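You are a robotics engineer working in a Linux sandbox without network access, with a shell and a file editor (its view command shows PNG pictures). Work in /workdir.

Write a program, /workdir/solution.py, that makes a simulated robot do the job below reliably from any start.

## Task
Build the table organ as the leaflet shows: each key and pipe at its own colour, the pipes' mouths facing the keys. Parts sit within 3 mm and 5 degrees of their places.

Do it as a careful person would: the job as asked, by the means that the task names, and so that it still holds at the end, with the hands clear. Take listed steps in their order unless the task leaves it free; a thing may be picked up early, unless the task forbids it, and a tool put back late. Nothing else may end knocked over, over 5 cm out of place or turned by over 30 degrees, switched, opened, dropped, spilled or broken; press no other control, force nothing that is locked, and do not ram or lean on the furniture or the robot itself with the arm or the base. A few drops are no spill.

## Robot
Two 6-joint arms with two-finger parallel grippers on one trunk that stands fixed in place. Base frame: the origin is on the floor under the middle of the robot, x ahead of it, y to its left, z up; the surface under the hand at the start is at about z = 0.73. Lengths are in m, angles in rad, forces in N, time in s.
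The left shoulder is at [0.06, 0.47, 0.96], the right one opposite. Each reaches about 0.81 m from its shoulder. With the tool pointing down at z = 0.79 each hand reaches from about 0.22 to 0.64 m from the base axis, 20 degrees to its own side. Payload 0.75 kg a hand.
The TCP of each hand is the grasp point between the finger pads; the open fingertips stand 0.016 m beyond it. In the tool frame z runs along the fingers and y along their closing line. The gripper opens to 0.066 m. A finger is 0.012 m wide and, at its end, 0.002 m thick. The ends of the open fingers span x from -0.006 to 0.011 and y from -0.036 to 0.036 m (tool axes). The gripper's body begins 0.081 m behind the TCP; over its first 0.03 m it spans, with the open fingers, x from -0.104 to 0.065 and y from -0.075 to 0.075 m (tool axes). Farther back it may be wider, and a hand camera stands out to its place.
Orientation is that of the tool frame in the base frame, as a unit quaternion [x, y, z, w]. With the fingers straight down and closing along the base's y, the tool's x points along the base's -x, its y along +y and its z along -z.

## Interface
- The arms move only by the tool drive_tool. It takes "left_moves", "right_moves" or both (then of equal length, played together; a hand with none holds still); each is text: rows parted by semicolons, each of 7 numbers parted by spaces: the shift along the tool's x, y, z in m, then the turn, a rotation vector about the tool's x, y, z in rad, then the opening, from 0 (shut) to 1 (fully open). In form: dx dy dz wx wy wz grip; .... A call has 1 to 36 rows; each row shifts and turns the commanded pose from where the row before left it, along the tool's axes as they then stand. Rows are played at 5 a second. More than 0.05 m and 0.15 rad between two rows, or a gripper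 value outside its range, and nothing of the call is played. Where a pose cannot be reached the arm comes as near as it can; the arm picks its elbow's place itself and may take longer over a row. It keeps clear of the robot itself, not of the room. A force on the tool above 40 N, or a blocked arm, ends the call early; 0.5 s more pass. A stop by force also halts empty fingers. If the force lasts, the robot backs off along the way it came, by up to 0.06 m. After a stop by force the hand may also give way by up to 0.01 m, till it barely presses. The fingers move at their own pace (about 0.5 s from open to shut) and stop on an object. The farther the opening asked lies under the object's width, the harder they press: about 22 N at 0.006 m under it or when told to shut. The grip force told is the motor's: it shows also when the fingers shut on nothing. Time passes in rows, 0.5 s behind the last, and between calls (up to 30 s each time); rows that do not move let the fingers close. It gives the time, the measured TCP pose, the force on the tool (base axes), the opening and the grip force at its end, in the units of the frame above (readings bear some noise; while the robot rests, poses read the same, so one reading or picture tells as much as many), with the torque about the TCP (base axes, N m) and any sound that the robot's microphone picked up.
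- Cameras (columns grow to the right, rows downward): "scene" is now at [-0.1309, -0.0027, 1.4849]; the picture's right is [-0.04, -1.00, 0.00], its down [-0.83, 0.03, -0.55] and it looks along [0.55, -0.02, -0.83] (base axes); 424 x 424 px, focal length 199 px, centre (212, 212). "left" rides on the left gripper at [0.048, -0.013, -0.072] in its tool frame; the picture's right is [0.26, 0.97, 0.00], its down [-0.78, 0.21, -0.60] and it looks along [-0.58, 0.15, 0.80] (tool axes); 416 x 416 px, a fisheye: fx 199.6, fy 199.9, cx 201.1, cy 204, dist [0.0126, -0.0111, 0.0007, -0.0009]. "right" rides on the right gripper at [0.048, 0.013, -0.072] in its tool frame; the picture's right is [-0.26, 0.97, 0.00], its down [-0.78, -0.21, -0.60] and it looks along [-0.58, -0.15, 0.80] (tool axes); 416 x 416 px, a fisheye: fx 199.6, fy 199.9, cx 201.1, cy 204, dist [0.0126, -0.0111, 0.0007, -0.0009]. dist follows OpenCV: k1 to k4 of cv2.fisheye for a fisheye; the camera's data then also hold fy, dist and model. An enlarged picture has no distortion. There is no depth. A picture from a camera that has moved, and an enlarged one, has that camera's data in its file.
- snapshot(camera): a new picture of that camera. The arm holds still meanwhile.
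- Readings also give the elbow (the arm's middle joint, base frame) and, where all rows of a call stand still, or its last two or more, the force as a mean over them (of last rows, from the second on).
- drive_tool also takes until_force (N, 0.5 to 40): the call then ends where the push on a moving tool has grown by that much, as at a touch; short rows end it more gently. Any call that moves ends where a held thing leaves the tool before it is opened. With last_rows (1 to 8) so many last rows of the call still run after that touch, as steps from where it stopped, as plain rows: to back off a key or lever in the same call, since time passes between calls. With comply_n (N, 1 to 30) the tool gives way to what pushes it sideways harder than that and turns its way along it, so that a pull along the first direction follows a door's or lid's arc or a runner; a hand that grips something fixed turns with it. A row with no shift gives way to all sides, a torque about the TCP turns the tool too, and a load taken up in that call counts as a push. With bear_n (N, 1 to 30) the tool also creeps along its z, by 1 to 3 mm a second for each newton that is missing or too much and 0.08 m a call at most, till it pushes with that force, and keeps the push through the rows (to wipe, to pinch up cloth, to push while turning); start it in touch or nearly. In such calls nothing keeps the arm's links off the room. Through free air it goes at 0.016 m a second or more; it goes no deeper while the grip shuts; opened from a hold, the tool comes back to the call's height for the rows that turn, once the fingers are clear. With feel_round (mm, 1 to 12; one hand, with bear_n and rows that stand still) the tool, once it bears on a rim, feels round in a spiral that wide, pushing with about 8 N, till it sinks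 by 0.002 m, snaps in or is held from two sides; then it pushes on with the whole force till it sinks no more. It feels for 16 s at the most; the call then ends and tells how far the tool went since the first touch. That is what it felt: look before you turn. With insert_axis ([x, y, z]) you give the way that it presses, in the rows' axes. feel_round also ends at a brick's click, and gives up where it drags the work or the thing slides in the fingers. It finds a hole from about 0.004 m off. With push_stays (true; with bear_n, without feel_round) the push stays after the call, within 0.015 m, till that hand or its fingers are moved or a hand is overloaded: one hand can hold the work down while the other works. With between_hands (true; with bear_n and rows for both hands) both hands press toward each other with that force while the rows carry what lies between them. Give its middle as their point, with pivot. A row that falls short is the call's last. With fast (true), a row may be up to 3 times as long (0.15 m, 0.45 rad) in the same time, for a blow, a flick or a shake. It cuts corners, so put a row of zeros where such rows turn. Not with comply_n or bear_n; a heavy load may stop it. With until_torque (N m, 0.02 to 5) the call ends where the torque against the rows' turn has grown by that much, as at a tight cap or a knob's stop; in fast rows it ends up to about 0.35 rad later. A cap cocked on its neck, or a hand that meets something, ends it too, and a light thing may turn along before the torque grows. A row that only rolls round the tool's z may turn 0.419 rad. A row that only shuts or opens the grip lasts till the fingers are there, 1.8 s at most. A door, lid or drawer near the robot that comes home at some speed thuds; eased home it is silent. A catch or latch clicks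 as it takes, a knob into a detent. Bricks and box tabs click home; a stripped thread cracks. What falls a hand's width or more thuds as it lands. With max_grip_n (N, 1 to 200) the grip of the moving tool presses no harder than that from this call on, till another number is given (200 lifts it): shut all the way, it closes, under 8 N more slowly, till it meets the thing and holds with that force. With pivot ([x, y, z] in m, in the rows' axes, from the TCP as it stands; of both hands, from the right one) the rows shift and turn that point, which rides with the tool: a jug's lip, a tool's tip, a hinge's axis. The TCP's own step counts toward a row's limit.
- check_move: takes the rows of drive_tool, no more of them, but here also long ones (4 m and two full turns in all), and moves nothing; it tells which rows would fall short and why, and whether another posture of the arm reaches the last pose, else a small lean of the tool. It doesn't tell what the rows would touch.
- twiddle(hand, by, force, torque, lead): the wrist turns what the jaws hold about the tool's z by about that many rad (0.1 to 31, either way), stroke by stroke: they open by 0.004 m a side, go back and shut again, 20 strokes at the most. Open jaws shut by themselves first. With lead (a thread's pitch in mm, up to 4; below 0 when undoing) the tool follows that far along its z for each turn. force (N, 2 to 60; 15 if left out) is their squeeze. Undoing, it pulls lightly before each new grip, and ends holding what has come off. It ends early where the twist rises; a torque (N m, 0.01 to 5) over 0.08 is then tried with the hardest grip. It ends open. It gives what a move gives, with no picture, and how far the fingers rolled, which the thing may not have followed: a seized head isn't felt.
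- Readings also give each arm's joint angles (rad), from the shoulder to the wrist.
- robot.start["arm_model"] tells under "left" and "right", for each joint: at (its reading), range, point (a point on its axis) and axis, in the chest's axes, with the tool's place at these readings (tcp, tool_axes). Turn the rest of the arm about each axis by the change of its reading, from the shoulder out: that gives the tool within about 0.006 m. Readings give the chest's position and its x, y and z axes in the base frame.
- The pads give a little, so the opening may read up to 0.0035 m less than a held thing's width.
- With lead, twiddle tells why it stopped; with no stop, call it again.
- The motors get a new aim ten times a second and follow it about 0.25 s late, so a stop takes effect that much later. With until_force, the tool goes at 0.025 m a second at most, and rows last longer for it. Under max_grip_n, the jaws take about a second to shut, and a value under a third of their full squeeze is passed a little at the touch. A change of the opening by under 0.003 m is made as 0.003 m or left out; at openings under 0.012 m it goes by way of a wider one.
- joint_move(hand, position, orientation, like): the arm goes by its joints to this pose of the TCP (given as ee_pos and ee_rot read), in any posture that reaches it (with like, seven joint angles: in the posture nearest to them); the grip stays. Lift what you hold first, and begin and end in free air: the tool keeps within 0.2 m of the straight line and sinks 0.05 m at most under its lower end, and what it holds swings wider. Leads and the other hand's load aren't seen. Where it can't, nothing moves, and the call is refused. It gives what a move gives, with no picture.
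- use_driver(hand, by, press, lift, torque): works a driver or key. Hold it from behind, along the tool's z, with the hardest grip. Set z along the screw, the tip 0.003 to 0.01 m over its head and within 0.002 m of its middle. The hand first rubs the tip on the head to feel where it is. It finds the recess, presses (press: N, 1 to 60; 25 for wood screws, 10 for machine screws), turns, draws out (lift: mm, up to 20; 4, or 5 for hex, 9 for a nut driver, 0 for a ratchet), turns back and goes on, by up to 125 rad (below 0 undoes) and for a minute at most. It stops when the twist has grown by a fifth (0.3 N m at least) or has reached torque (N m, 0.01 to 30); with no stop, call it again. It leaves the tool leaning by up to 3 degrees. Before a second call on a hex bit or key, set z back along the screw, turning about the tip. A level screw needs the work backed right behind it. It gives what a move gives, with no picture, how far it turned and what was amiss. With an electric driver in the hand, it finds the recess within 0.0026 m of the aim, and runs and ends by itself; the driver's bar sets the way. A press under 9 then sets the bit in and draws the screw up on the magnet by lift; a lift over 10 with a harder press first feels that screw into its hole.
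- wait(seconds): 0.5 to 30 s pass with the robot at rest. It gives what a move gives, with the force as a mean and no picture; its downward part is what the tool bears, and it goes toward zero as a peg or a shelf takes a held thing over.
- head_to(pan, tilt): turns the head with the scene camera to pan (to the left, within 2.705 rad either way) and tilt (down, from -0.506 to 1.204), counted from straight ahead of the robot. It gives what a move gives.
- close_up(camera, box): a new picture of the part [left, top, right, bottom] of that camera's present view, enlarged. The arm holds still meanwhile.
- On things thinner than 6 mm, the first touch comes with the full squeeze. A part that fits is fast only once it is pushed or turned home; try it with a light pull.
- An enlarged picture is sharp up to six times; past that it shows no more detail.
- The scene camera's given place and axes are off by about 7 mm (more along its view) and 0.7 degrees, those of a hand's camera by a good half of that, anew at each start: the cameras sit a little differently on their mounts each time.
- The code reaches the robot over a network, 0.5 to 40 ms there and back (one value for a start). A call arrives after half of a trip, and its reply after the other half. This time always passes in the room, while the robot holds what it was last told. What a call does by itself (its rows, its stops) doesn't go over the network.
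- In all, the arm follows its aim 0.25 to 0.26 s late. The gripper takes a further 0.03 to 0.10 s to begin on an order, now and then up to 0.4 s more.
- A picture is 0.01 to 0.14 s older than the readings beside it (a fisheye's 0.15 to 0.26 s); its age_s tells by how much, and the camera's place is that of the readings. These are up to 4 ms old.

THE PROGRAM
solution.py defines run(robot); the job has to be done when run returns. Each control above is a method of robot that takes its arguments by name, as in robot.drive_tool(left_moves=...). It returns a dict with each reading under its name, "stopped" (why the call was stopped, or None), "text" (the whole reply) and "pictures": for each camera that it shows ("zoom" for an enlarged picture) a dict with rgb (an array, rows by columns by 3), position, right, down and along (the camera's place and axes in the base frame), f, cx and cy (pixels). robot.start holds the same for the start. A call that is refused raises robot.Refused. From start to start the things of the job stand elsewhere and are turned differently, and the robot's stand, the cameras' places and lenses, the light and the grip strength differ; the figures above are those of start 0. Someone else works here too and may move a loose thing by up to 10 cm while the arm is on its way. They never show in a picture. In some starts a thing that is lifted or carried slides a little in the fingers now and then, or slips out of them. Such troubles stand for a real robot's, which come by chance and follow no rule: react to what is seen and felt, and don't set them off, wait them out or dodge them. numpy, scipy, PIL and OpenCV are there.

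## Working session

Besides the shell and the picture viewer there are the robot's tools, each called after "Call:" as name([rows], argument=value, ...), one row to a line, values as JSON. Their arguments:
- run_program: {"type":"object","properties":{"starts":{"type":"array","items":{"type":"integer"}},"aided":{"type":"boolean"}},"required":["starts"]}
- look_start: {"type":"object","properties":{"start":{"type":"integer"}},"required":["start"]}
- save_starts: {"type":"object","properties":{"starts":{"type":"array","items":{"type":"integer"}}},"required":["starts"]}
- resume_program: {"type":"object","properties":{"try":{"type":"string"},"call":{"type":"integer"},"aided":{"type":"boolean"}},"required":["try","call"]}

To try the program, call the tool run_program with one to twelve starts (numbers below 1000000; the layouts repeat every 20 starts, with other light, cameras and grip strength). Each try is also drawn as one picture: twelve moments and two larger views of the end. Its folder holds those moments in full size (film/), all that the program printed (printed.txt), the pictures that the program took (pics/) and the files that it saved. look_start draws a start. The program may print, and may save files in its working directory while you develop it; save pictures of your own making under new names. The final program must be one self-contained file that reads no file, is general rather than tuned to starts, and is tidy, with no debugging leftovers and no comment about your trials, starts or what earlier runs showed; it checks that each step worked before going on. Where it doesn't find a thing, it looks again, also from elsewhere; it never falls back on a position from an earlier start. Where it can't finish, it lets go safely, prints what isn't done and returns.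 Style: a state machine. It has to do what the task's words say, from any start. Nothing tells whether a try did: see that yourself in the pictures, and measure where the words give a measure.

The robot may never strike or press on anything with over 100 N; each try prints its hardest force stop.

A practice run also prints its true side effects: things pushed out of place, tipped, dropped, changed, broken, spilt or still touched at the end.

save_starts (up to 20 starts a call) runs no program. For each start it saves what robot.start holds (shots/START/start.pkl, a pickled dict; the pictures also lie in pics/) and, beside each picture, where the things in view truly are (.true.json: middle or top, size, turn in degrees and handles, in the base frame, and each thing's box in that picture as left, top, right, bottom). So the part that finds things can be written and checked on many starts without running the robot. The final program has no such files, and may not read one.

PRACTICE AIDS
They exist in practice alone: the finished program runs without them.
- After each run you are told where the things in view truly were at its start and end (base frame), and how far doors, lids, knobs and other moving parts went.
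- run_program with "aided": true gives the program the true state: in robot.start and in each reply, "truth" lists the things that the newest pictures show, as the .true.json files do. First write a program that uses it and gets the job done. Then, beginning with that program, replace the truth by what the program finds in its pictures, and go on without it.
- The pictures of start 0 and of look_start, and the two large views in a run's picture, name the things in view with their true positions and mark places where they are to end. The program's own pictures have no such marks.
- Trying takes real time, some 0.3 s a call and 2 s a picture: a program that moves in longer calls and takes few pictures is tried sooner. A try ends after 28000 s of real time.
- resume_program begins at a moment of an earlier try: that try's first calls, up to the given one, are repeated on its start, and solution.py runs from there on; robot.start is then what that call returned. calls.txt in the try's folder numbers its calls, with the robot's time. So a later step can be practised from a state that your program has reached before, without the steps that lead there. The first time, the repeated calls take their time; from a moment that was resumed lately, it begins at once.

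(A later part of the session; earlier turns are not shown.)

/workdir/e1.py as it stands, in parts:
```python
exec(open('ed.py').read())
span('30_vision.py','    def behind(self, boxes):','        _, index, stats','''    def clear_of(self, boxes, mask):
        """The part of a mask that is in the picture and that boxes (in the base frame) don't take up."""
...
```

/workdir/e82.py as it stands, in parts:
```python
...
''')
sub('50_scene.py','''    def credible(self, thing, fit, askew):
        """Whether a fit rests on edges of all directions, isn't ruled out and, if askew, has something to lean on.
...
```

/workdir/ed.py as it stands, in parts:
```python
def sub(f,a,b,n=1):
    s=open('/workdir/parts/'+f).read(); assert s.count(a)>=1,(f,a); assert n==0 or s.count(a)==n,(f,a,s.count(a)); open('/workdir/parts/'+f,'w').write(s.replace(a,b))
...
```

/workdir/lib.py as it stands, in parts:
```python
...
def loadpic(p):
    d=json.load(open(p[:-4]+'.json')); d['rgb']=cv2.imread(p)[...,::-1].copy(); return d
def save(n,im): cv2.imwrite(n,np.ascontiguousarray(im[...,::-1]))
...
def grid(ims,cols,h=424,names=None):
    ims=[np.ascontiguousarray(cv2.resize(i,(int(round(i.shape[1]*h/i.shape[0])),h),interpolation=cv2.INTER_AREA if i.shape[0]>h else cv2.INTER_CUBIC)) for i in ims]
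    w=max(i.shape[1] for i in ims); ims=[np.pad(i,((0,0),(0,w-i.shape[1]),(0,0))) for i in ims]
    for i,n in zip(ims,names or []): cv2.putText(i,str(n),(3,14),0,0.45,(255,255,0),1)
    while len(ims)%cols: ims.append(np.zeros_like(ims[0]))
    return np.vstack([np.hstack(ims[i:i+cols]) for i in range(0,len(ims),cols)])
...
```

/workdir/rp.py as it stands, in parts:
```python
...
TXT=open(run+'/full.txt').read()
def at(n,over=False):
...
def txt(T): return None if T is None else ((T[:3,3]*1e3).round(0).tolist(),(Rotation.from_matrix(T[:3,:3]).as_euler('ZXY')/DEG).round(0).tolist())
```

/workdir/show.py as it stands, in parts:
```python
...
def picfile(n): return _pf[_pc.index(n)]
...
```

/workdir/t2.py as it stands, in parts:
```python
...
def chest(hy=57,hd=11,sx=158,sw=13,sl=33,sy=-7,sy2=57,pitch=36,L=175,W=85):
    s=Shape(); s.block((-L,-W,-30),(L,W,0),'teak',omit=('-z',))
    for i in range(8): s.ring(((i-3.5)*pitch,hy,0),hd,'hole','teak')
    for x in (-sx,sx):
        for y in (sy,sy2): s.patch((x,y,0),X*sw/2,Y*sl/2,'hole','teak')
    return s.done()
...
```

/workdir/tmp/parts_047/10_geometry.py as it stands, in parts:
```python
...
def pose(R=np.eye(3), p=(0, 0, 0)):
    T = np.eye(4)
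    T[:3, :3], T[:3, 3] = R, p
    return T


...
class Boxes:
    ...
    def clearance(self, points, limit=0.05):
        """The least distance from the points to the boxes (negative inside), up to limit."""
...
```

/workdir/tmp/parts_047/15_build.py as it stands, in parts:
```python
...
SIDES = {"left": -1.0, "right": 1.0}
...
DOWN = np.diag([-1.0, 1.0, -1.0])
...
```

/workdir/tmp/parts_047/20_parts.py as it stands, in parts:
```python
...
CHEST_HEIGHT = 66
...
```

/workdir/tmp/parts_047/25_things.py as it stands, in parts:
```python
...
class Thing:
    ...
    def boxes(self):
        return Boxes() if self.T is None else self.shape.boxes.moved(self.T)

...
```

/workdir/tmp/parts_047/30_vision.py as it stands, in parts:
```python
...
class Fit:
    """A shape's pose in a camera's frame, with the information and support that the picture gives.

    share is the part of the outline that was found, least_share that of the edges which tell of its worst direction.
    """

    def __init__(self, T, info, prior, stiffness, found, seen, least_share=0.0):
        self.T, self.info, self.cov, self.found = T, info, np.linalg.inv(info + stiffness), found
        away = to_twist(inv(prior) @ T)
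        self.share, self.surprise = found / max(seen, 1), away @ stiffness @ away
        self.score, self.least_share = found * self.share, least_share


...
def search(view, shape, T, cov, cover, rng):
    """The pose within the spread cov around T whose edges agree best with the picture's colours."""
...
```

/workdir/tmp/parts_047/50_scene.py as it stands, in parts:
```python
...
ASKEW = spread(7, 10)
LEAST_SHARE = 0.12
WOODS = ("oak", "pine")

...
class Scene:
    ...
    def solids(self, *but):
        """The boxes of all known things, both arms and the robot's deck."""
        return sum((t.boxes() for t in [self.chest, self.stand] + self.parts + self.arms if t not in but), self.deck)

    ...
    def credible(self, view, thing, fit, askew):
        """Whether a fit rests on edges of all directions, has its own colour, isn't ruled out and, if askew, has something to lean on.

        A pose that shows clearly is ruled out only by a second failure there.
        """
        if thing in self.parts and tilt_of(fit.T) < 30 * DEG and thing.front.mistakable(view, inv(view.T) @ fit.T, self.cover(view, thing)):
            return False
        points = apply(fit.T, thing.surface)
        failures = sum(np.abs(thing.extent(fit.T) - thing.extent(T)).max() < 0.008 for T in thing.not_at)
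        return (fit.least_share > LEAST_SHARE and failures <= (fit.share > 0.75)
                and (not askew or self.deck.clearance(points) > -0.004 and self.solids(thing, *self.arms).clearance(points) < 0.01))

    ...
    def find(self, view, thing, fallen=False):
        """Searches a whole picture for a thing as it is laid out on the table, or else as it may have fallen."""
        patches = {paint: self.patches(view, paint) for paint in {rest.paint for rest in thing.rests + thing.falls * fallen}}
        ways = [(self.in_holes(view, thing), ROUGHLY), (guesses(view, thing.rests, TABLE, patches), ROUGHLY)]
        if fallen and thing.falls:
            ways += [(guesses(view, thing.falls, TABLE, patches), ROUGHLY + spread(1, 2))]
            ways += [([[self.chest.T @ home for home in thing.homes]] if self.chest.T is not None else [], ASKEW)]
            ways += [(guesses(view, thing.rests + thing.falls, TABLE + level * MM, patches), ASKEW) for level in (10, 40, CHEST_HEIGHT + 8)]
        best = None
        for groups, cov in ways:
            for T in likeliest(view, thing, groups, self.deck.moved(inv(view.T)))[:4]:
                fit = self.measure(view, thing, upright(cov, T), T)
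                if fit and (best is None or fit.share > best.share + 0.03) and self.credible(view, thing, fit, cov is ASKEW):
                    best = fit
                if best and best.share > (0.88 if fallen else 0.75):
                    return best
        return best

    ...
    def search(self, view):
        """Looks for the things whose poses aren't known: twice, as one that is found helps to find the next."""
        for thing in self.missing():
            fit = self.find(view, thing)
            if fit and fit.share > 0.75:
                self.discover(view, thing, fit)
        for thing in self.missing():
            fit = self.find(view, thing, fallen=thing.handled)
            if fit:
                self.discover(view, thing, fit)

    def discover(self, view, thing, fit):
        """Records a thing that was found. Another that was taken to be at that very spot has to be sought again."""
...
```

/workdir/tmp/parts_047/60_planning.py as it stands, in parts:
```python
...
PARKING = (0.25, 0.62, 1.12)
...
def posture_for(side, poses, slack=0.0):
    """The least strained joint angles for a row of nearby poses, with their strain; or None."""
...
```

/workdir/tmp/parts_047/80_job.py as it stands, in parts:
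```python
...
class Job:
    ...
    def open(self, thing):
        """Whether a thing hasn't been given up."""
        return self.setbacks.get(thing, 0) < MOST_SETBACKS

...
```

```bash
cd /workdir; cat tmp/mall7.txt | cut -c1-260; grep -n -A34 "left the tool" runs/047_start286/full.txt | tail -n 36 | cut -c1-190
```

```text
9:7 OK calls 1234 888s swaps 6 aside 4 ['pull', 'pull', 'pull', 'moved key rail', 'slip pink key'] {"the pipe rack isn't in the hand as it should be.": 1, "the pink key NOWAY": 2} 
0:7 OK calls 1138 493s swaps 8 aside 1 ['moved teal key', 'slip yellow pipe'] {"the yellow pipe isn't in the hand as it should be.": 1} 
4:7 FAIL ['green pipe'] calls 1516 379s swaps 11 aside 3 ['moved blue key', 'slip green key', 'slip green pipe'] {"the red key NOWAY": 1, "the green key isn't in the hand as it should be.": 1, 'no hand can reach the green pipe.': 7} 
7:7 OK calls 1635 205s swaps 16 aside 3 ['slip red key', 'moved green key', 'slip red key', 'slip red key'] {"the red key isn't in the hand as it should be.": 2} 
10:7 OK calls 1053 90s swaps 5 aside 0 ['moved teal key', 'slip orange key'] {} 
1:7 FAIL ['green pipe'] calls 1298 113s swaps 8 aside 0 ['moved teal key', 'slip orange key', 'slip green pipe', 'slip purple pipe'] {'no hand can reach the green pipe.': 7} 
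2:7 FAIL ['yellow key', 'yellow pipe'] calls 1397 106s swaps 10 aside 1 ['moved blue key', 'slip yellow key', 'slip yellow pipe'] {"the red key NOWAY": 1, 'the fingers missed the yellow key.': 7, "no hand's camera gets to the yellow pipe.": 7} 
3:7 OK calls 1398 133s swaps 12 aside 0 ['moved yellow key', 'slip teal key', 'slip pipe rack', 'slip blue pipe'] {} 
5:7 OK calls 1088 73s swaps 6 aside 0 [] {} 
6:7 FAIL ['purple pipe'] calls 1812 92s swaps 12 aside 0 ['moved orange key', 'slip yellow pipe', 'slip purple pipe', 'slip pink pipe'] {"the purple pipe isn't to be seen.": 7} 
11:7 FAIL ['red key', 'pipe rack', 'red pipe'] calls 759 235s swaps 5 aside 1 ['moved red key', 'pull', 'pull', 'pull', 'slip red key', 'slip pipe rack', 'slip pipe rack'] {'no hand can reach the red key.': 7, 'no hand can reach the pipe rack.': 6} 
12:7 FAIL ['yellow pipe'] calls 1854 436s swaps 13 aside 0 ['slip green pipe', 'slip yellow pipe'] {"the yellow pipe isn't to be seen.": 7} 
16:7 OK calls 1175 379s swaps 9 aside 0 ['moved teal key', 'slip green pipe'] {} 
14:7 OK calls 1384 575s swaps 10 aside 3 ['pull', 'pull', 'moved yellow key', 'slip green key', 'slip red pipe', 'slip red pipe'] {"the orange key isn't in the hand as it should be.": 1, 'the fingers missed the green key.': 1, "the green key can't be
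18:7 OK calls 1219 380s swaps 8 aside 2 ['pull', 'pull', 'pull', 'moved pipe rack'] {"the key rail isn't in the hand as it should be.": 1} 
8:7 OK calls 1319 124s swaps 10 aside 0 ['slip orange key', 'moved green key', 'slip pipe rack', 'slip pipe rack'] {} 
13:7 OK calls 1305 106s swaps 12 aside 1 ['moved teal key', 'slip orange key', 'slip green key', 'slip green pipe'] {"the pipe rack isn't in the hand as it should be.": 1} 
15:7 FAIL ['yellow pipe'] calls 1645 117s swaps 10 aside 2 ['moved blue key', 'slip yellow pipe'] {"the blue key isn't in the hand as it should be.": 1, "the pipe rack isn't in the hand as it should be.": 1, "the yellow pipe isn't to be seen.": 5, 'n
17:7 FAIL ['orange key'] calls 1708 141s swaps 11 aside 1 ['moved yellow key', 'slip orange key', 'slip blue key', 'slip key rail'] {'no hand can reach the orange key.': 7, "the key rail isn't in the hand as it should be.": 1} 
19:7 FAIL ['pipe rack', 'red pipe', 'orange pipe'] calls 694 34s swaps 4 aside 1 ['moved teal key', 'slip pipe rack', 'slip pipe rack'] {"the red key NOWAY": 1, 'no hand can reach the pipe rack.': 6} 
48:  STOPPED 360 joint_move stopped (right hand): the held thing left the tool; the commanded pose is now the measured one
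49:Setback: the right arm was stopped: stopped (right hand): the held thing left the tool; the commanded pose is now the measured one.
50-  found 369 green key [617. -41. 730.] [-148.    0.    0.] 0.79 [ 0.    0.    0.    0.    0.    0.   -0.5  -0.93]
51-survey [369] missing [] chest [475.67  20.89] -91.9
52-  near 379 green key facing 0.76
53-   nofit 379 green key 0.45 24
54-   nofit 379 green key 0.41 22
55-   nofit 379 green key 0.41 22
56-   nofit 379 green key 0.40 22
57-   nofit 379 green key 0.36 26
58-   nofit 379 green key 0.34 24
59-  examined green key [ 0.    0.    0.    0.    0.    0.   -0.5  -0.93]
60-  found 379 green key [617. -41. 730.] [-148.    0.    0.] 0.76 [ 0.    0.    0.    0.    0.    0.   -0.51 -0.93]
61-Setback: no hand can reach the green key.
62-survey [387] missing [] chest [475.68  20.9 ] -91.9
63-  near 396 green key facing 0.76
64-   nofit 396 green key 0.40 21
65-   nofit 396 green key 0.41 22
66-   nofit 396 green key 0.38 20
67-   nofit 396 green key 0.39 21
68-   nofit 396 green key 0.35 23
69-   nofit 396 green key 0.36 27
70-   nofit 396 green key 0.35 24
71-  examined green key [ 0.    0.    0.    0.    0.    0.   -0.51 -0.93]
72-  found 396 green key [573. -38. 787.] [ 35.   2. 179.] 1.00 [ 0.    0.    0.    0.    0.    0.   -0.45 -0.94]
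73-Setback: no hand can reach the green key.
74-survey [404] missing [] chest [475.68  20.89] -91.9
75-  near 413 green key facing -0.41
76-  near 422 green key facing -0.57
77-  examined green key [ 0.    0.    0.   -0.27 -0.36 -0.45 -0.54 -0.94]
78-[422 451s] green key: right tip[  0. -32.   6.] z[-0.4  0.4  0.8] x[-0.2 -0.9  0.4] q[ 0.5  1.1  0.7  0.6  1.  -2. ] gap7 cost2.65
79-   nofit 434 green key 0.43 23
80-  found 434 green key [534.  -6. 786.] [38.  9. 87.] 0.90 [ 0.    0.    0.    0.    0.    0.   -0.4  -0.77]
81-Setback: the green key isn't where it was.
82-survey [446] missing [] chest [475.68  20.9 ] -91.9
83-  near 456 green key facing 0.47
```

```bash
cd /workdir && grep -n "red pipe\|^Setback\|straightened" runs/047_start291/full.txt | cut -c1-190 | head -40
```

```text
192:[1137 1154s] red pipe: left tip[  0.   0. 151.] z[ 0.6  0.  -0.8] x[-0.8  0.  -0.6] q[-0.   0.4  1.6  0.6  1.3 -2.1] gap16 cost0.28
200:   onchest 1180 red pipe [-3.3  0.4 -6.1  1.  -1.6  0.5] 0.63/103 0.76/118 BAD
201:   onchest 1187 red pipe [-0.5 -0.1  0.   1.3 -0.1  0.7] 0.89/125 0.89/124 BAD
202:Setback: the red pipe doesn't sit right.
207:  straightened [1218] red pipe left tip[  0.   0. 193.] z[ 0.6  0.  -0.8] x[0.8 0.  0.6] q[0.3 0.6 1.  0.6 1.3 1.8] gap16 cost0.17
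208:   onchest 1220 red pipe [ 0.1 -0.1 -1.3  1.3  0.  -0.2] 0.84/67 0.84/69 BAD
209:   onchest 1227 red pipe [-0.4 -0.1 -0.1  1.4  0.3  0.6] 0.89/124 0.88/123 BAD
210:Setback: the red pipe doesn't sit right.
215:  straightened [1256] red pipe left tip[  0.   0. 193.] z[ 0.6  0.  -0.8] x[-0.8  0.  -0.6] q[ 0.3  0.6  1.   0.6  1.3 -1.3] gap16 cost0.18
216:   onchest 1258 red pipe [ 0.3  0.5 -1.9  1.3  0.1  1.5] 0.73/107 0.81/116 BAD
217:   onchest 1264 red pipe [-0.4 -0.1 -0.   1.6  0.7 -0. ] 0.89/124 0.89/125 BAD
218:Setback: the red pipe doesn't sit right.
223:  straightened [1293] red pipe left tip[  0.   0. 173.] z[ 0.6  0.  -0.8] x[-0.8  0.  -0.6] q[ 0.3  0.6  1.1  0.6  1.3 -1.4] gap16 cost0.23
224:   onchest 1295 red pipe [-0.6  2.7 -0.8  1.9 -0.1  4.2] 0.72/114 0.85/133 BAD
225:   onchest 1301 red pipe [-0.3 -0.1 -0.1  1.6  0.2  0.4] 0.89/125 0.90/126 BAD
226:Setback: the red pipe doesn't sit right.
231:  straightened [1333] red pipe left tip[  0.   0. 173.] z[ 0.6  0.  -0.8] x[0.8 0.  0.6] q[0.3 0.6 1.1 0.6 1.3 1.7] gap16 cost0.23
232:   onchest 1335 red pipe [-0.1 -0.1 -0.8 -0.5 -0.3 -0.5] 0.99/80 0.99/85 
233:   onchest 1341 red pipe [-0.4 -0.   0.1 -0.  -0.   0.6] 0.89/127 0.89/126 
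282:   onchest 1669 red pipe [-0.4  0.   0.1 -0.  -0.1  0.5] 0.89/126 0.89/125 
```

```bash
cd /workdir && for n in 4 1 2 6 11 12 15 17 19; do echo "== $n"; grep -B1 -A1 "## .* slip" tmp/mock_${n}_7.txt | grep -v "^--" | cut -c1-200 | sed 's/^ *//' ; done; grep -n -A22 "434 green key \[534" runs/047_start286/full.txt | tail -n 19 | cut -c1-170; sed -n '/^def chest_shape/,/^$/p' parts/20_parts.py | head -30
```

```text
== 4
next right tip[0. 9. 8.] z[-0.   0.6 -0.8] q[ 1.   0.9  1.1 -0.7  0.9  1.3] gap9 cost0.85
## 318 slip green key
lies at [0.375 0.038 0.74 ] in chest [-0.058 -0.113 -0.056] axes [[-0.0, 0.0, -1.0], [-0.0, -1.0, 0.0], [-1.0, 0.0, 0.0]]
next left tip[  2.  -0. 134.] z[ 0.8 -0.  -0.6] q[0.6 0.9 0.9 0.8 1.  1.9] gap14 cost1.38
## 831 slip green pipe
lies at [0.625 0.06  0.742] in chest [-0.067  0.138 -0.054] axes [[1.0, 0.2, 0.0], [-0.0, 0.0, 1.0], [0.2, -1.0, 0.0]]
== 1
[107] orange key: right tip[ 0. 10.  7.] z[ 0.  -0.4 -0.9] q[0.2 0.5 2.2 0.  0.9 0. ] gap7 cost0.46
## 121 slip orange key
lies at [ 0.341 -0.391  0.74 ] in chest [ 0.338 -0.115 -0.056] axes [[-0.3, 0.9, 0.0], [-0.9, -0.3, 0.0], [0.0, 0.0, 1.0]]
next left tip[ -0.   0. 114.] z[ 0.8 -0.  -0.7] q[0.6 0.9 1.  0.8 0.9 1.8] gap14 cost0.71
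## 628 slip green pipe
lies at [0.561 0.015 0.742] in chest [-0.064  0.112 -0.054] axes [[1.0, -0.1, 0.0], [0.0, 0.0, -1.0], [0.1, 1.0, 0.0]]
next right tip[ 1.  0. 81.] z[-0.8  0.  -0.6] q[0.3 0.6 1.5 1.1 1.  1.3] gap14 cost0.65
## 1103 slip purple pipe
lies at [ 0.51  -0.349  0.741] in chest [ 0.299  0.055 -0.055] axes [[-0.0, -0.0, -1.0], [0.7, 0.7, -0.0], [0.7, -0.7, 0.0]]
== 2
next right tip[-0. 32.  7.] z[-0.  -0.4 -0.9] q[0.9 0.6 1.3 0.7 0.9 2.1] gap14 cost0.31 | left tip[  0. -32.   7.] z[ 0.   0.4 -0.9] q[0.8 0.3 1.6 0.2 1.2 2.4] gap14 cost0.00
## 262 slip yellow key
lies at [ 0.528 -0.187  0.736] in chest [ 0.208  0.053 -0.06 ] axes [[-0.2, -1.0, -0.0], [-1.0, 0.2, 0.0], [0.0, 0.0, -1.0]]
next left tip[  0.   0. 138.] z[ 0.  0. -1.] q[ 1.1  0.6  1.8 -2.7  0.9 -0.2] gap14 cost0.00 | right tip[ 0.  6. 75.] z[0. 1. 0.] q[ 0.7  0.5  2.  -0.2 -0.9  1.8] gap14 cost0.00
## 953 slip yellow pipe
lies at [0.643 0.303 0.742] in chest [-0.286  0.151 -0.054] axes [[0.0, 0.0, 1.0], [-0.9, -0.4, 0.0], [0.4, -0.9, 0.0]]
== 6
next right tip[ 0.  4. 74.] z[-0.   1.  -0.1] q[ 1.3  0.4  1.8 -1.4  0.7 -1.4] gap14 cost0.31 | left tip[  0.   0. 120.] z[ 0.8  0.  -0.6] q[0.8 0.2 2.  1.8 0.6 1.6] gap14 cost0.00
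## 734 slip yellow pipe
lies at [0.332 0.04  0.742] in chest [-0.015 -0.147 -0.054] axes [[0.0, 0.0, 1.0], [-1.0, 0.2, 0.0], [-0.2, -1.0, 0.0]]
next right tip[ 2. -0. 77.] z[-0.8  0.  -0.7] q[0.5 0.8 1.3 1.  0.9 1.5] gap14 cost0.62
## 1129 slip purple pipe
lies at [ 0.593 -0.067  0.741] in chest [ 0.083  0.117 -0.055] axes [[-0.0, -0.0, 1.0], [1.0, 0.1, 0.0], [-0.1, 1.0, 0.0]]
next right tip[-1.  0. 73.] z[-0.8  0.  -0.7] q[0.4 0.7 1.4 1.  0.9 1.4] gap14 cost0.61
## 1726 slip pink pipe
lies at [0.367 0.008 0.74 ] in chest [ 0.016 -0.112 -0.056] axes [[-1.0, -0.2, 0.0], [0.0, -0.0, 1.0], [-0.2, 1.0, 0.0]]
== 11
next left tip[ -0. -33.   8.] z[ 0.   0.7 -0.7] q[ 0.9  0.5  2.  -1.4  0.5 -1.1] gap9 cost0.73
## 215 slip red key
lies at [0.466 0.245 0.74 ] in chest [-0.195 -0.041 -0.056] axes [[0.1, -1.0, 0.0], [1.0, 0.1, 0.0], [0.0, 0.0, 1.0]]
next right tip[ 1.  0. 32.] z[-0.5  0.  -0.9] q[0.8 0.6 1.3 0.9 1.1 2.1] gap14 cost0.22 | left tip[-36.   0.  31.] z[ 0.7  0.  -0.7] q[0.7 0.4 1.4 0.6 1.3 2.3] gap14 cost0.00
## 704 slip pipe rack
lies at [0.357 0.021 0.761] in chest [ 0.033 -0.142 -0.035] axes [[0.1, -1.0, 0.0], [1.0, 0.1, 0.0], [0.0, 0.0, 1.0]]
next left tip[-34.   0.  30.] z[ 0.5 -0.  -0.9] q[0.5 1.  0.8 0.5 1.1 1.9] gap14 cost1.02
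## 735 slip pipe rack
lies at [0.611 0.088 0.746] in chest [-0.042  0.109 -0.05 ] axes [[0.1, -1.0, 0.0], [0.0, 0.0, -1.0], [1.0, 0.1, 0.0]]
== 12
next left tip[ -0.   1. 156.] z[ 0.   1.  -0.2] q[ 1.   1.1  0.8 -1.6  1.  -1.3] gap14 cost1.59
## 676 slip green pipe
lies at [ 0.315 -0.103  0.742] in chest [ 0.062 -0.212 -0.054] axes [[0.0, 0.0, 1.0], [-1.0, 0.2, 0.0], [-0.2, -1.0, 0.0]]
next left tip[ -1.  -0. 162.] z[ 0.9 -0.  -0.4] q[0.5 1.  0.7 1.1 1.1 1.7] gap14 cost1.70
## 817 slip yellow pipe
lies at [0.642 0.065 0.742] in chest [-0.1    0.118 -0.054] axes [[-0.0, -0.0, -1.0], [1.0, -0.1, -0.0], [-0.1, -1.0, 0.0]]
== 15
next left tip[  0.   0. 119.] z[ 0.6  0.  -0.8] q[ 0.5  0.8  1.   0.6  1.1 -1.2] gap14 cost0.70
## 793 slip yellow pipe
lies at [0.599 0.058 0.742] in chest [-0.043  0.13  -0.054] axes [[-0.0, -0.0, -1.0], [0.9, 0.3, -0.0], [0.3, -0.9, 0.0]]
== 17
next right tip[ 0. 10.  4.] z[ 0.  0. -1.] q[ 0.9  1.   0.8 -0.   1.4  0.9] gap9 cost0.81
## 138 slip orange key
lies at [ 0.305 -0.066  0.736] in chest [-0.036 -0.134 -0.06 ] axes [[0.5, -0.9, -0.0], [-0.9, -0.5, 0.0], [-0.0, 0.0, -1.0]]
[709] blue key: right tip[ 0. 10.  5.] z[ 0.  0. -1.] q[ 0.   0.6  1.8  0.   0.7 -0.4] gap16 cost0.05
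## 724 slip blue key
lies at [ 0.503 -0.428  0.74 ] in chest [ 0.333  0.05  -0.056] axes [[0.0, 0.0, -1.0], [-0.9, 0.3, 0.0], [0.3, 0.9, 0.0]]
next right tip[ 1.  0. 25.] z[ 0. -0. -1.] q[ 0.8  0.7  1.2 -0.   1.2  2.3] gap14 cost2.01
## 954 slip key rail
lies at [0.589 0.004 0.739] in chest [-0.095  0.152 -0.057] axes [[0.1, -1.0, 0.0], [-1.0, -0.1, 0.0], [-0.0, -0.0, -1.0]]
== 19
next right tip[36.  0. 31.] z[-0.7 -0.  -0.8] q[0.6 1.  0.8 0.7 1.  1.8] gap14 cost1.01
## 605 slip pipe rack
lies at [0.597 0.087 0.746] in chest [-0.066  0.115 -0.05 ] axes [[0.1, -1.0, 0.0], [0.0, 0.0, -1.0], [1.0, 0.1, 0.0]]
next right tip[37. -0. 33.] z[-0.8  0.  -0.6] q[0.5 1.  1.  1.  1.  1.6] gap14 cost0.92
## 669 slip pipe rack
lies at [ 0.626 -0.017  0.746] in chest [ 0.038  0.14  -0.05 ] axes [[0.1, -1.0, 0.0], [0.0, 0.0, -1.0], [1.0, 0.1, 0.0]]
84-  examined green key [ 0.    0.    0.    0.    0.    0.   -0.4  -0.77]
85-  found 456 green key [573. -38. 787.] [ 35.   2. 178.] 1.00 [ 0.    0.    0.    0.    0.    0.   -0.46 -0.94]
86-Setback: no hand can reach the green key.
87-survey [465] missing [] chest [475.67  20.89] -91.9
88-  near 475 green key facing -0.41
89-  near 484 green key facing -0.57
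90-  examined green key [ 0.    0.    0.   -0.24 -0.46 -0.46 -0.55 -0.94]
91-[484 523s] green key: right tip[  0. -32.   6.] z[-0.4  0.4  0.8] x[ 0.2  0.9 -0.4] q[0.5 1.1 0.7 0.6 1.  1.1] gap7 cost3.43
92-   nofit 494 green key 0.49 27
93-   miss [497] [-3.9  0.9 -3.8] along 3.3
94-   nofit 498 green key 0.40 46
95-   nofit 498 green key 0.33 38
96-   miss [501] [-5.6  5.3 -2.8] along 5.2
97-   nofit 502 green key 0.45 69
98-  closed [511] w19.1 off [ 65.6   8.9  53.   26.7 167.5 -58.7]
99-   nofit 514 green key 0.37 53
100-   nofit 514 green key 0.35 60
101-  set down [522] [ 474.21 -268.38  791.95]
102-survey [531] missing [] chest [472.25  20.48] -93.0
def chest_shape():
    """The origin is the middle of the top; the keys lie toward -y and red toward -x."""
    s = Shape()
    s.block((-175, -85, -10), (175, 85, 0), "teak", omit=("-z",))
    s.block((-174.4, -84.5, -32), (174.4, 84.5, -10), "teak", omit=("-z", "+z"))
    s.block((-174.4, -84, -64), (174.4, 84, -54), "teak", omit=("+z",))
    s.solid((-170, -80, -54), (170, 80, -32))
    for x, colour in zip(NOTE_X, COLOURS):
        s.ring((x, RACK_Y, 0), 10.4, "hole", "teak")
        for side in (-1, 1):
            s.seam((x + 13.15 * side, -84.7, -31), (x + 13.15 * side, -84.7, -15), -Y, -side * X, colour, "teak")
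    for x in (-SLOT_X, SLOT_X):
        for y in (RAIL_Y, RACK_Y):
            s.patch((x, y, 0), 6.4 * X, 16.4 * Y, "hole", "teak")
    return s.done()
```

```bash
cd /workdir && cat > t75.py <<'E'
import sys; N=sys.argv[2]
exec(open('show.py').read().rsplit("if __name__",1)[0])
ims=[loadpic(picfile(int(n)))['rgb'] for n in N.split(',')]
save('tmp/show.png',grid(ims,3,480,N.split(',')))
E
python t75.py 47.286 368,379,456,494,502,514
```

```text
(no output)
```

View /workdir/tmp/show.png

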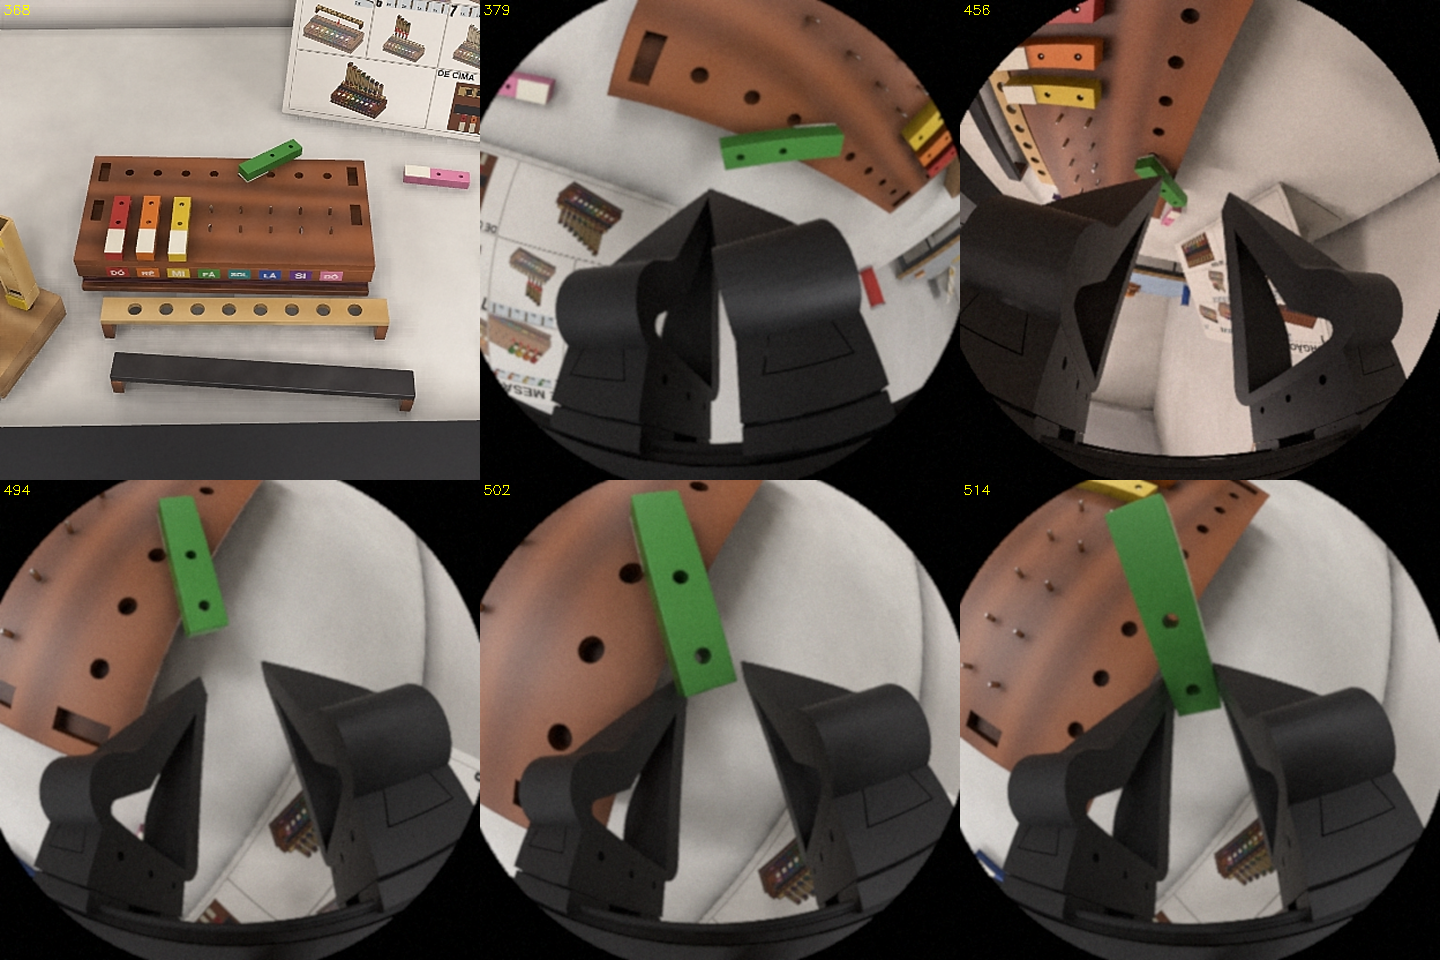

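```bash
cd /workdir && cat > t76.py <<'E'
import sys; NAME=sys.argv[2]; NS=sys.argv[3]
exec(open('rp.py').read())
for n in map(int,NS.split(',')):
    for f in L['fits']:
        if f['pic']==n and f['name']==NAME:
            T=f['cam']@f['T']; print(n,'%.2f/%d'%(f['share'],f['found']),txt(T),'from',txt(f['cam']@f['T0'])[0])
E
python t76.py 47.286 "green key" 369,396 | cut -c1-150
```

```text
369 0.47/18 ([618.0, -42.0, 730.0], [32.0, 0.0, -0.0]) from [617.0, -47.0, 730.0]
369 0.79/27 ([615.0, -41.0, 731.0], [-148.0, 0.0, 0.0]) from [608.0, -33.0, 730.0]
369 0.76/26 ([617.0, -41.0, 730.0], [-149.0, 0.0, 0.0]) from [617.0, -41.0, 730.0]
369 0.46/17 ([617.0, -42.0, 730.0], [32.0, 0.0, -0.0]) from [617.0, -41.0, 730.0]
369 1.00/23 ([617.0, -42.0, 745.0], [-149.0, -0.0, -180.0]) from [617.0, -41.0, 745.0]
369 1.00/23 ([617.0, -41.0, 745.0], [32.0, -0.0, 180.0]) from [617.0, -41.0, 745.0]
369 0.61/14 ([610.0, -47.0, 737.0], [-148.0, 0.0, -90.0]) from [611.0, -45.0, 737.0]
369 0.91/21 ([610.0, -44.0, 737.0], [31.0, 0.0, 90.0]) from [611.0, -45.0, 737.0]
369 0.81/22 ([623.0, -36.0, 737.0], [-148.0, 0.0, 90.0]) from [623.0, -37.0, 737.0]
369 0.55/17 ([623.0, -35.0, 737.0], [32.0, -0.0, -90.0]) from [623.0, -37.0, 737.0]
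396 0.25/16 ([620.0, -39.0, 731.0], [-147.0, 0.0, 0.0]) from [617.0, -41.0, 730.0]
396 0.40/21 ([619.0, -38.0, 745.0], [-149.0, -0.0, -180.0]) from [617.0, -41.0, 745.0]
396 0.41/22 ([619.0, -40.0, 746.0], [32.0, -0.0, 180.0]) from [617.0, -41.0, 745.0]
396 0.38/20 ([613.0, -43.0, 737.0], [-147.0, 0.0, -90.0]) from [611.0, -45.0, 737.0]
396 0.39/21 ([612.0, -44.0, 740.0], [32.0, 0.0, 90.0]) from [611.0, -45.0, 737.0]
396 0.35/23 ([616.0, -25.0, 740.0], [-147.0, -1.0, 90.0]) from [623.0, -37.0, 737.0]
396 0.36/27 ([619.0, -29.0, 740.0], [32.0, 0.0, -90.0]) from [623.0, -37.0, 737.0]
396 0.35/24 ([610.0, -25.0, 732.0], [33.0, 1.0, -0.0]) from [617.0, -41.0, 730.0]
396 0.47/18 ([618.0, -42.0, 730.0], [32.0, 0.0, -0.0]) from [617.0, -47.0, 730.0]
396 0.79/27 ([615.0, -41.0, 731.0], [-148.0, 0.0, 0.0]) from [607.0, -33.0, 730.0]
396 0.06/1 ([533.0, 475.0, 730.0], [170.0, -0.0, 0.0]) from [533.0, 475.0, 730.0]
396 0.00/0 ([531.0, 462.0, 730.0], [171.0, 0.0, -0.0]) from [531.0, 464.0, 730.0]
396 0.47/18 ([618.0, -42.0, 730.0], [32.0, 0.0, -0.0]) from [617.0, -47.0, 730.0]
396 0.79/27 ([615.0, -41.0, 731.0], [-148.0, 0.0, 0.0]) from [607.0, -33.0, 730.0]
396 0.06/1 ([533.0, 475.0, 730.0], [170.0, -0.0, 0.0]) from [533.0, 475.0, 730.0]
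396 0.00/0 ([531.0, 462.0, 730.0], [171.0, 0.0, -0.0]) from [531.0, 464.0, 730.0]
396 0.92/22 ([607.0, -44.0, 741.0], [30.0, 0.0, 90.0]) from [601.0, -44.0, 740.0]
396 1.00/23 ([615.0, -42.0, 746.0], [33.0, 0.0, 178.0]) from [611.0, -40.0, 745.0]
396 1.00/23 ([615.0, -41.0, 746.0], [-149.0, -0.0, -179.0]) from [611.0, -40.0, 745.0]
396 0.78/18 ([607.0, -43.0, 741.0], [-147.0, 0.0, -90.0]) from [601.0, -44.0, 740.0]
396 1.00/24 ([603.0, -42.0, 758.0], [35.0, 3.0, 175.0]) from [601.0, -39.0, 756.0]
396 1.00/23 ([602.0, -40.0, 758.0], [-147.0, -0.0, -177.0]) from [601.0, -39.0, 756.0]
396 0.79/19 ([594.0, -42.0, 752.0], [26.0, -1.0, 76.0]) from [592.0, -43.0, 750.0]
396 0.91/20 ([594.0, -43.0, 754.0], [-150.0, 4.0, -98.0]) from [592.0, -43.0, 750.0]
396 1.00/22 ([573.0, -38.0, 787.0], [35.0, 2.0, 179.0]) from [571.0, -38.0, 786.0]
396 1.00/22 ([573.0, -38.0, 787.0], [35.0, 2.0, 179.0]) from [573.0, -38.0, 787.0]
396 0.35/13 ([573.0, -37.0, 773.0], [35.0, 2.0, -2.0]) from [573.0, -37.0, 773.0]
396 0.79/27 ([573.0, -37.0, 773.0], [-145.0, -2.0, 1.0]) from [573.0, -37.0, 773.0]
396 0.91/21 ([567.0, -40.0, 780.0], [34.0, 3.0, 89.0]) from [567.0, -42.0, 780.0]
396 0.86/19 ([567.0, -40.0, 780.0], [-145.0, -2.0, -89.0]) from [567.0, -42.0, 780.0]
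396 0.59/17 ([579.0, -32.0, 780.0], [35.0, 2.0, -91.0]) from [579.0, -33.0, 780.0]
396 0.92/23 ([579.0, -32.0, 780.0], [-145.0, -2.0, 91.0]) from [579.0, -33.0, 780.0]
396 1.00/22 ([573.0, -38.0, 787.0], [-145.0, -2.0, -178.0]) from [573.0, -38.0, 787.0]
```

```bash
cd /workdir && cat t47.py | cut -c1-260; echo ----; cat t55.py | cut -c1-260; echo ----; grep -A2 -H "Setback.*\(left the tool\|has left the hand\)" runs/0[34]*/full.txt | grep "found\|survey" | sed 's/runs.//; s/.full.txt//' | cut -c1-125
```

```text
# t47.py RUN.START name n[o] ... : search for a thing
exec(open('rp.py').read())
old=Scene.measure
def m(sc,v,t,*a,**k):
    f=old(sc,v,t,*a,**{**k,'least':0}); print('     try',txt(a[1]),'->',f and (txt(f.T),'%.2f %d l%.2f'%(f.share,f.found,f.least_share))); return f if f and f.share>=k.get('least',.5) else None
Scene.measure=m
for a in ARG[3:]:
    w,v=at(int(a.rstrip('o')),a.endswith('o')); sc=w.scene; p={t.name:t for t in sc.loose()+sc.parts}[ARG[2].replace('_',' ')]; p.T=p.seat=None
    t=time.time(); f=sc.find(v,p); print(a,f and (txt(f.T),'%.2f'%f.share),'%.1fs'%(time.time()-t))
----
# t55.py RUN.START name n[o],... : crops with overlay of the best logged fit
exec(open('rp.py').read())
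ims=[];names=[]
for a in ARG[3].split(','):
    n=int(a.rstrip('o')); v=at(n,a.endswith('o'))[1]; F=[f for f in L['fits'] if f['pic']==n and f['name']==ARG[2].replace('_',' ')]
    f=F[0] if len(ARG)>4 else max(F,key=lambda f:f['share']); sh=TH[f['name']]; uv=v.project(apply(f['T'],sh.surface)); c=uv.mean(0); r=max(30,np.abs(uv-c).max()*1.5)
    im=overlay(v,[(sh.shape,f['T'],Boxes(*f['cover']))],4); M=np.array([[250/r/4,0,250-c[0]*250/r],[0,250/r/4,250-c[1]*250/r]])
    ims.append(cv2.warpAffine(im,M,(500,500),flags=cv2.INTER_CUBIC)); names.append('%d %.2f/%d'%(n,f['share'],f['found']))
save('tmp/show.png',grid(ims,3,500,names))
----
031_start109-  found 240 orange key [ 362. -514.  730.] [103.   0.   0.] 0.94
031_start109-survey [240] missing [] chest [439.87 -33.99] 1.4
031_start109-  found 534 purple key [ 431. -455.  730.] [-93.   0.   0.] 0.99
031_start109-survey [534] missing [] chest [439.88 -33.96] 1.4
031_start112-  found 364 yellow key [ 575. -561.  730.] [51.  0.  0.] 0.92
031_start112-survey [364] missing [] chest [527.29 -42.65] -89.6
032_start106-  found 509 blue key [ 475. -350.  740.] [ 76.   0. -90.] 0.86
032_start106-survey [509] missing [] chest [477.3  20.5] -92.2
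033_start163-  found 102 red key [ 453. -292.  730.] [-92.   0.   0.] 0.85 [ 0.9   0.    0.   -0.86]
033_start163-  found 730 key rail [275.  -3. 730.] [91.  0.  0.] 1.00 [0.]
033_start163-survey [730] missing [] chest [483.84  18.47] -90.4
034_start202-  found 611 pink key [ 485. -201.  730.] [-100.    0.    0.] 1.00 [ 0.92  0.    0.   -0.95]
034_start202-survey [611] missing [] chest [477.01  25.43] -91.9
034_start202-  found 758 pipe rack [340.  31. 730.] [92.  0.  0.] 0.98 [0.]
034_start202-survey [758] missing [] chest [477.03  25.45] -91.9
035_start206-  found 379 green key [ 331. -239.  730.] [111.   0.   0.] 0.95 [ 0.92  0.    0.   -0.9 ]
035_start214-  found 630 purple key [ 251. -327.  730.] [-90.   0.   0.] 0.97 [ 0.56  0.    0.   -0.97]
035_start220-  found 309 teal key [ 466. -396.  745.] [ 76.   0. 180.] 1.00 [ 0.    0.   -0.91 -0.91]
035_start220-survey [309] missing [] chest [496.79 -26.54] 87.5
035_start229-  found 114 key rail [ 494. -334.  730.] [0. 0. 0.] 0.99 [0.]
035_start229-survey [114] missing [] chest [618.95 -66.87] 8.1
036_start225-  found 481 pink key [ 415. -263.  730.] [79.  0.  0.] 0.94 [ 0.92  0.    0.    0.    0.    0.    0.   -0.9 ]
045_start249-  found 105 key rail [ 315. -189.  730.] [-95.   0.   0.] 1.00 [0.]
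045_start249-survey [105] missing [] chest [617.93 -67.63] 8.1
045_start258-survey [183] missing ['pipe rack'] chest [535.98 -12.07] -176.3
046_start275-  found 302 yellow key [ 566. -322.  745.] [ 30.   0. 180.] 1.00 [ 0.    0.    0.    0.   -0.88 -0.88 -0.93 -0.9
046_start275-survey [302] missing [] chest [471.23  19.63] -90.3
047_start286-  found 369 green key [617. -41. 730.] [-148.    0.    0.] 0.79 [ 0.    0.    0.    0.    0.    0.   -0.5  -0.93
047_start286-survey [369] missing [] chest [475.67  20.89] -91.9
```

```bash
cd /workdir && cat > e83.py <<'E'
exec(open('ed.py').read())
sub('30_vision.py','''        self.score, self.least_share = found * self.share, least_share
''','''        self.score, self.merit, self.least_share = found * self.share, found ** 0.25 * self.share, least_share
''')
sub('30_vision.py','''    share is the part of the outline that was found, least_share that of the edges which tell of its worst direction.
''','''    share is the part of the outline that was found, least_share that of the edges which tell of its worst direction.
    score ranks fits of much the same pose, merit those of poses that show unlike outlines.
''')
sub('50_scene.py','''for level in (10, 40, CHEST_HEIGHT + 8)]''','''for level in LEDGES]''')
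sub('50_scene.py','''LEAST_SHARE = 0.12
''','''LEDGES = (10, 40, CHEST_HEIGHT + 2, CHEST_HEIGHT + 22)
LEAST_SHARE = 0.12
''')
sub('50_scene.py','''(best is None or fit.share > best.share + 0.03)''','''(best is None or fit.merit > 1.04 * best.merit)''')
sub('50_scene.py','''                if best and best.share > (0.88 if fallen else 0.75):''','''                if best and best.share > 0.75 and not fallen:''')
sub('50_scene.py','''            fit = self.find(view, thing)
            if fit and fit.share > 0.75:''','''            fit = not thing.handled and self.find(view, thing)
            if fit and fit.share > 0.75:''')
sub('50_scene.py','''        return (fit.least_share > LEAST_SHARE and failures <= (fit.share > 0.75)
                and (not askew or self.deck.clearance(points) > -0.004 and self.solids(thing, *self.arms).clearance(points) < 0.01))''',
'''        leans = self.solids(thing, *self.arms).clearance(points) < 0.01
        sunk = self.deck.clearance(points) < -0.004 or self.chest.boxes().clearance(points) < -0.012
        return fit.least_share > LEAST_SHARE and failures <= (fit.share > 0.75) and (not askew or leans and not sunk)''')
E
python e83.py; grep -n "def clearance" -A12 parts/10_geometry.py; cat > t77.py <<'E'
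import sys; NAME=sys.argv[2]; N=int(sys.argv[3])
exec(open('rp.py').read())
w,v=at(N,True); sc=w.scene
for a in sc.arms: a.read=posture_for(a.side,[pose(DOWN,np.array(PARKING)*(1,-SIDES[a.side],1))])[1][0]-a.offset
p={t.name:t for t in sc.parts}[NAME]; p.T=p.seat=None; p.handled=True
t=time.time(); f=sc.find(v,p,True); t=time.time()-t
if f: sc.discover(v,p,f)
m=re.search(r'found %d %s (.*?\] \[.*?\] \S+)'%(N,NAME),TXT)
print(ARG[1],NAME,txt(p.T),f and '%.2f/%d'%(f.share,f.found),'%.0fs'%t,'was',m and m[1])
E
export OMP_NUM_THREADS=1; r(){ python t77.py "$@" 2>&1 | tail -n1 | cut -c1-200; }
(r 47.286 "green key" 369; r 31.109 "orange key" 240; r 31.109 "purple key" 534; r 31.112 "yellow key" 364; r 32.106 "blue key" 509; r 33.163 "key rail" 730; r 34.202 "pink key" 611; r 34.202 "pipe rack" 758) > tmp/a.txt &
(r 35.220 "teal key" 309; r 35.229 "key rail" 114; r 45.249 "key rail" 105; r 45.258 "pipe rack" 183; r 46.275 "yellow key" 302;  r 35.206 "green key" 379; r 36.225 "pink key" 481) > tmp/b.txt; wait; cat tmp/a.txt tmp/b.txt
```

```text
142:    def clearance(self, points, limit=0.05):
143-        """The least distance from the points to the boxes (negative inside), up to limit."""
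144-        lo, hi = points.min(0), points.max(0)
145-        reach = np.einsum("nij,nj->ni", np.abs(self.T[:, :3, :3]), self.half) + limit
146-        close = self.only(((self.T[:, :3, 3] + reach > lo) & (self.T[:, :3, 3] - reach < hi)).all(1))
147-        if not len(close.T):
148-            return limit
149-        d = np.abs(close.local(points)) - close.half[:, None]
150-        deepest = d.max(2).min()
151-        if deepest <= 0 or deepest > limit:
152-            return min(deepest, limit)
153-        return min(limit, np.sqrt((np.maximum(d, 0) ** 2).sum(2).min()))
154-
47.286 green key ([547.0, -36.0, 813.0], [-144.0, -4.0, -180.0]) 0.94/45 1s was [617. -41. 730.] [-148.    0.    0.] 0.79
31.109 orange key ([362.0, -514.0, 730.0], [103.0, 0.0, 0.0]) 0.94/77 1s was [ 362. -514.  730.] [103.   0.   0.] 0.94
31.109 purple key ([431.0, -455.0, 730.0], [-93.0, 0.0, 0.0]) 0.99/73 1s was [ 431. -455.  730.] [-93.   0.   0.] 0.99
31.112 yellow key ([575.0, -561.0, 730.0], [51.0, 0.0, 0.0]) 0.92/49 1s was [ 575. -561.  730.] [51.  0.  0.] 0.92
32.106 blue key ([475.0, -350.0, 740.0], [76.0, 0.0, -90.0]) 0.86/36 1s was [ 475. -350.  740.] [ 76.   0. -90.] 0.86
33.163 key rail ([275.0, -3.0, 730.0], [91.0, 0.0, 0.0]) 1.00/201 8s was [275.  -3. 730.] [91.  0.  0.] 1.00
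34.202 pink key ([485.0, -202.0, 730.0], [-100.0, 0.0, 0.0]) 1.00/54 1s was [ 485. -201.  730.] [-100.    0.    0.] 1.00
34.202 pipe rack ([340.0, 31.0, 730.0], [92.0, 0.0, 0.0]) 0.98/288 9s was [340.  31. 730.] [92.  0.  0.] 0.98
35.220 teal key ([466.0, -396.0, 745.0], [76.0, 0.0, 180.0]) 1.00/44 1s was [ 466. -396.  745.] [ 76.   0. 180.] 1.00
35.229 key rail ([494.0, -334.0, 730.0], [0.0, 0.0, 0.0]) 0.99/161 7s was [ 494. -334.  730.] [0. 0. 0.] 0.99
45.249 key rail ([315.0, -189.0, 730.0], [-95.0, 0.0, 0.0]) 1.00/203 9s was [ 315. -189.  730.] [-95.   0.   0.] 1.00
45.258 pipe rack None None 0s was None
46.275 yellow key ([566.0, -322.0, 745.0], [30.0, 0.0, 180.0]) 1.00/44 1s was [ 566. -322.  745.] [ 30.   0. 180.] 1.00
35.206 green key ([331.0, -239.0, 730.0], [111.0, 0.0, 0.0]) 0.95/81 1s was [ 331. -239.  730.] [111.   0.   0.] 0.95
36.225 pink key ([415.0, -263.0, 730.0], [79.0, 0.0, 0.0]) 0.94/48 1s was [ 415. -263.  730.] [79.  0.  0.] 0.94
```

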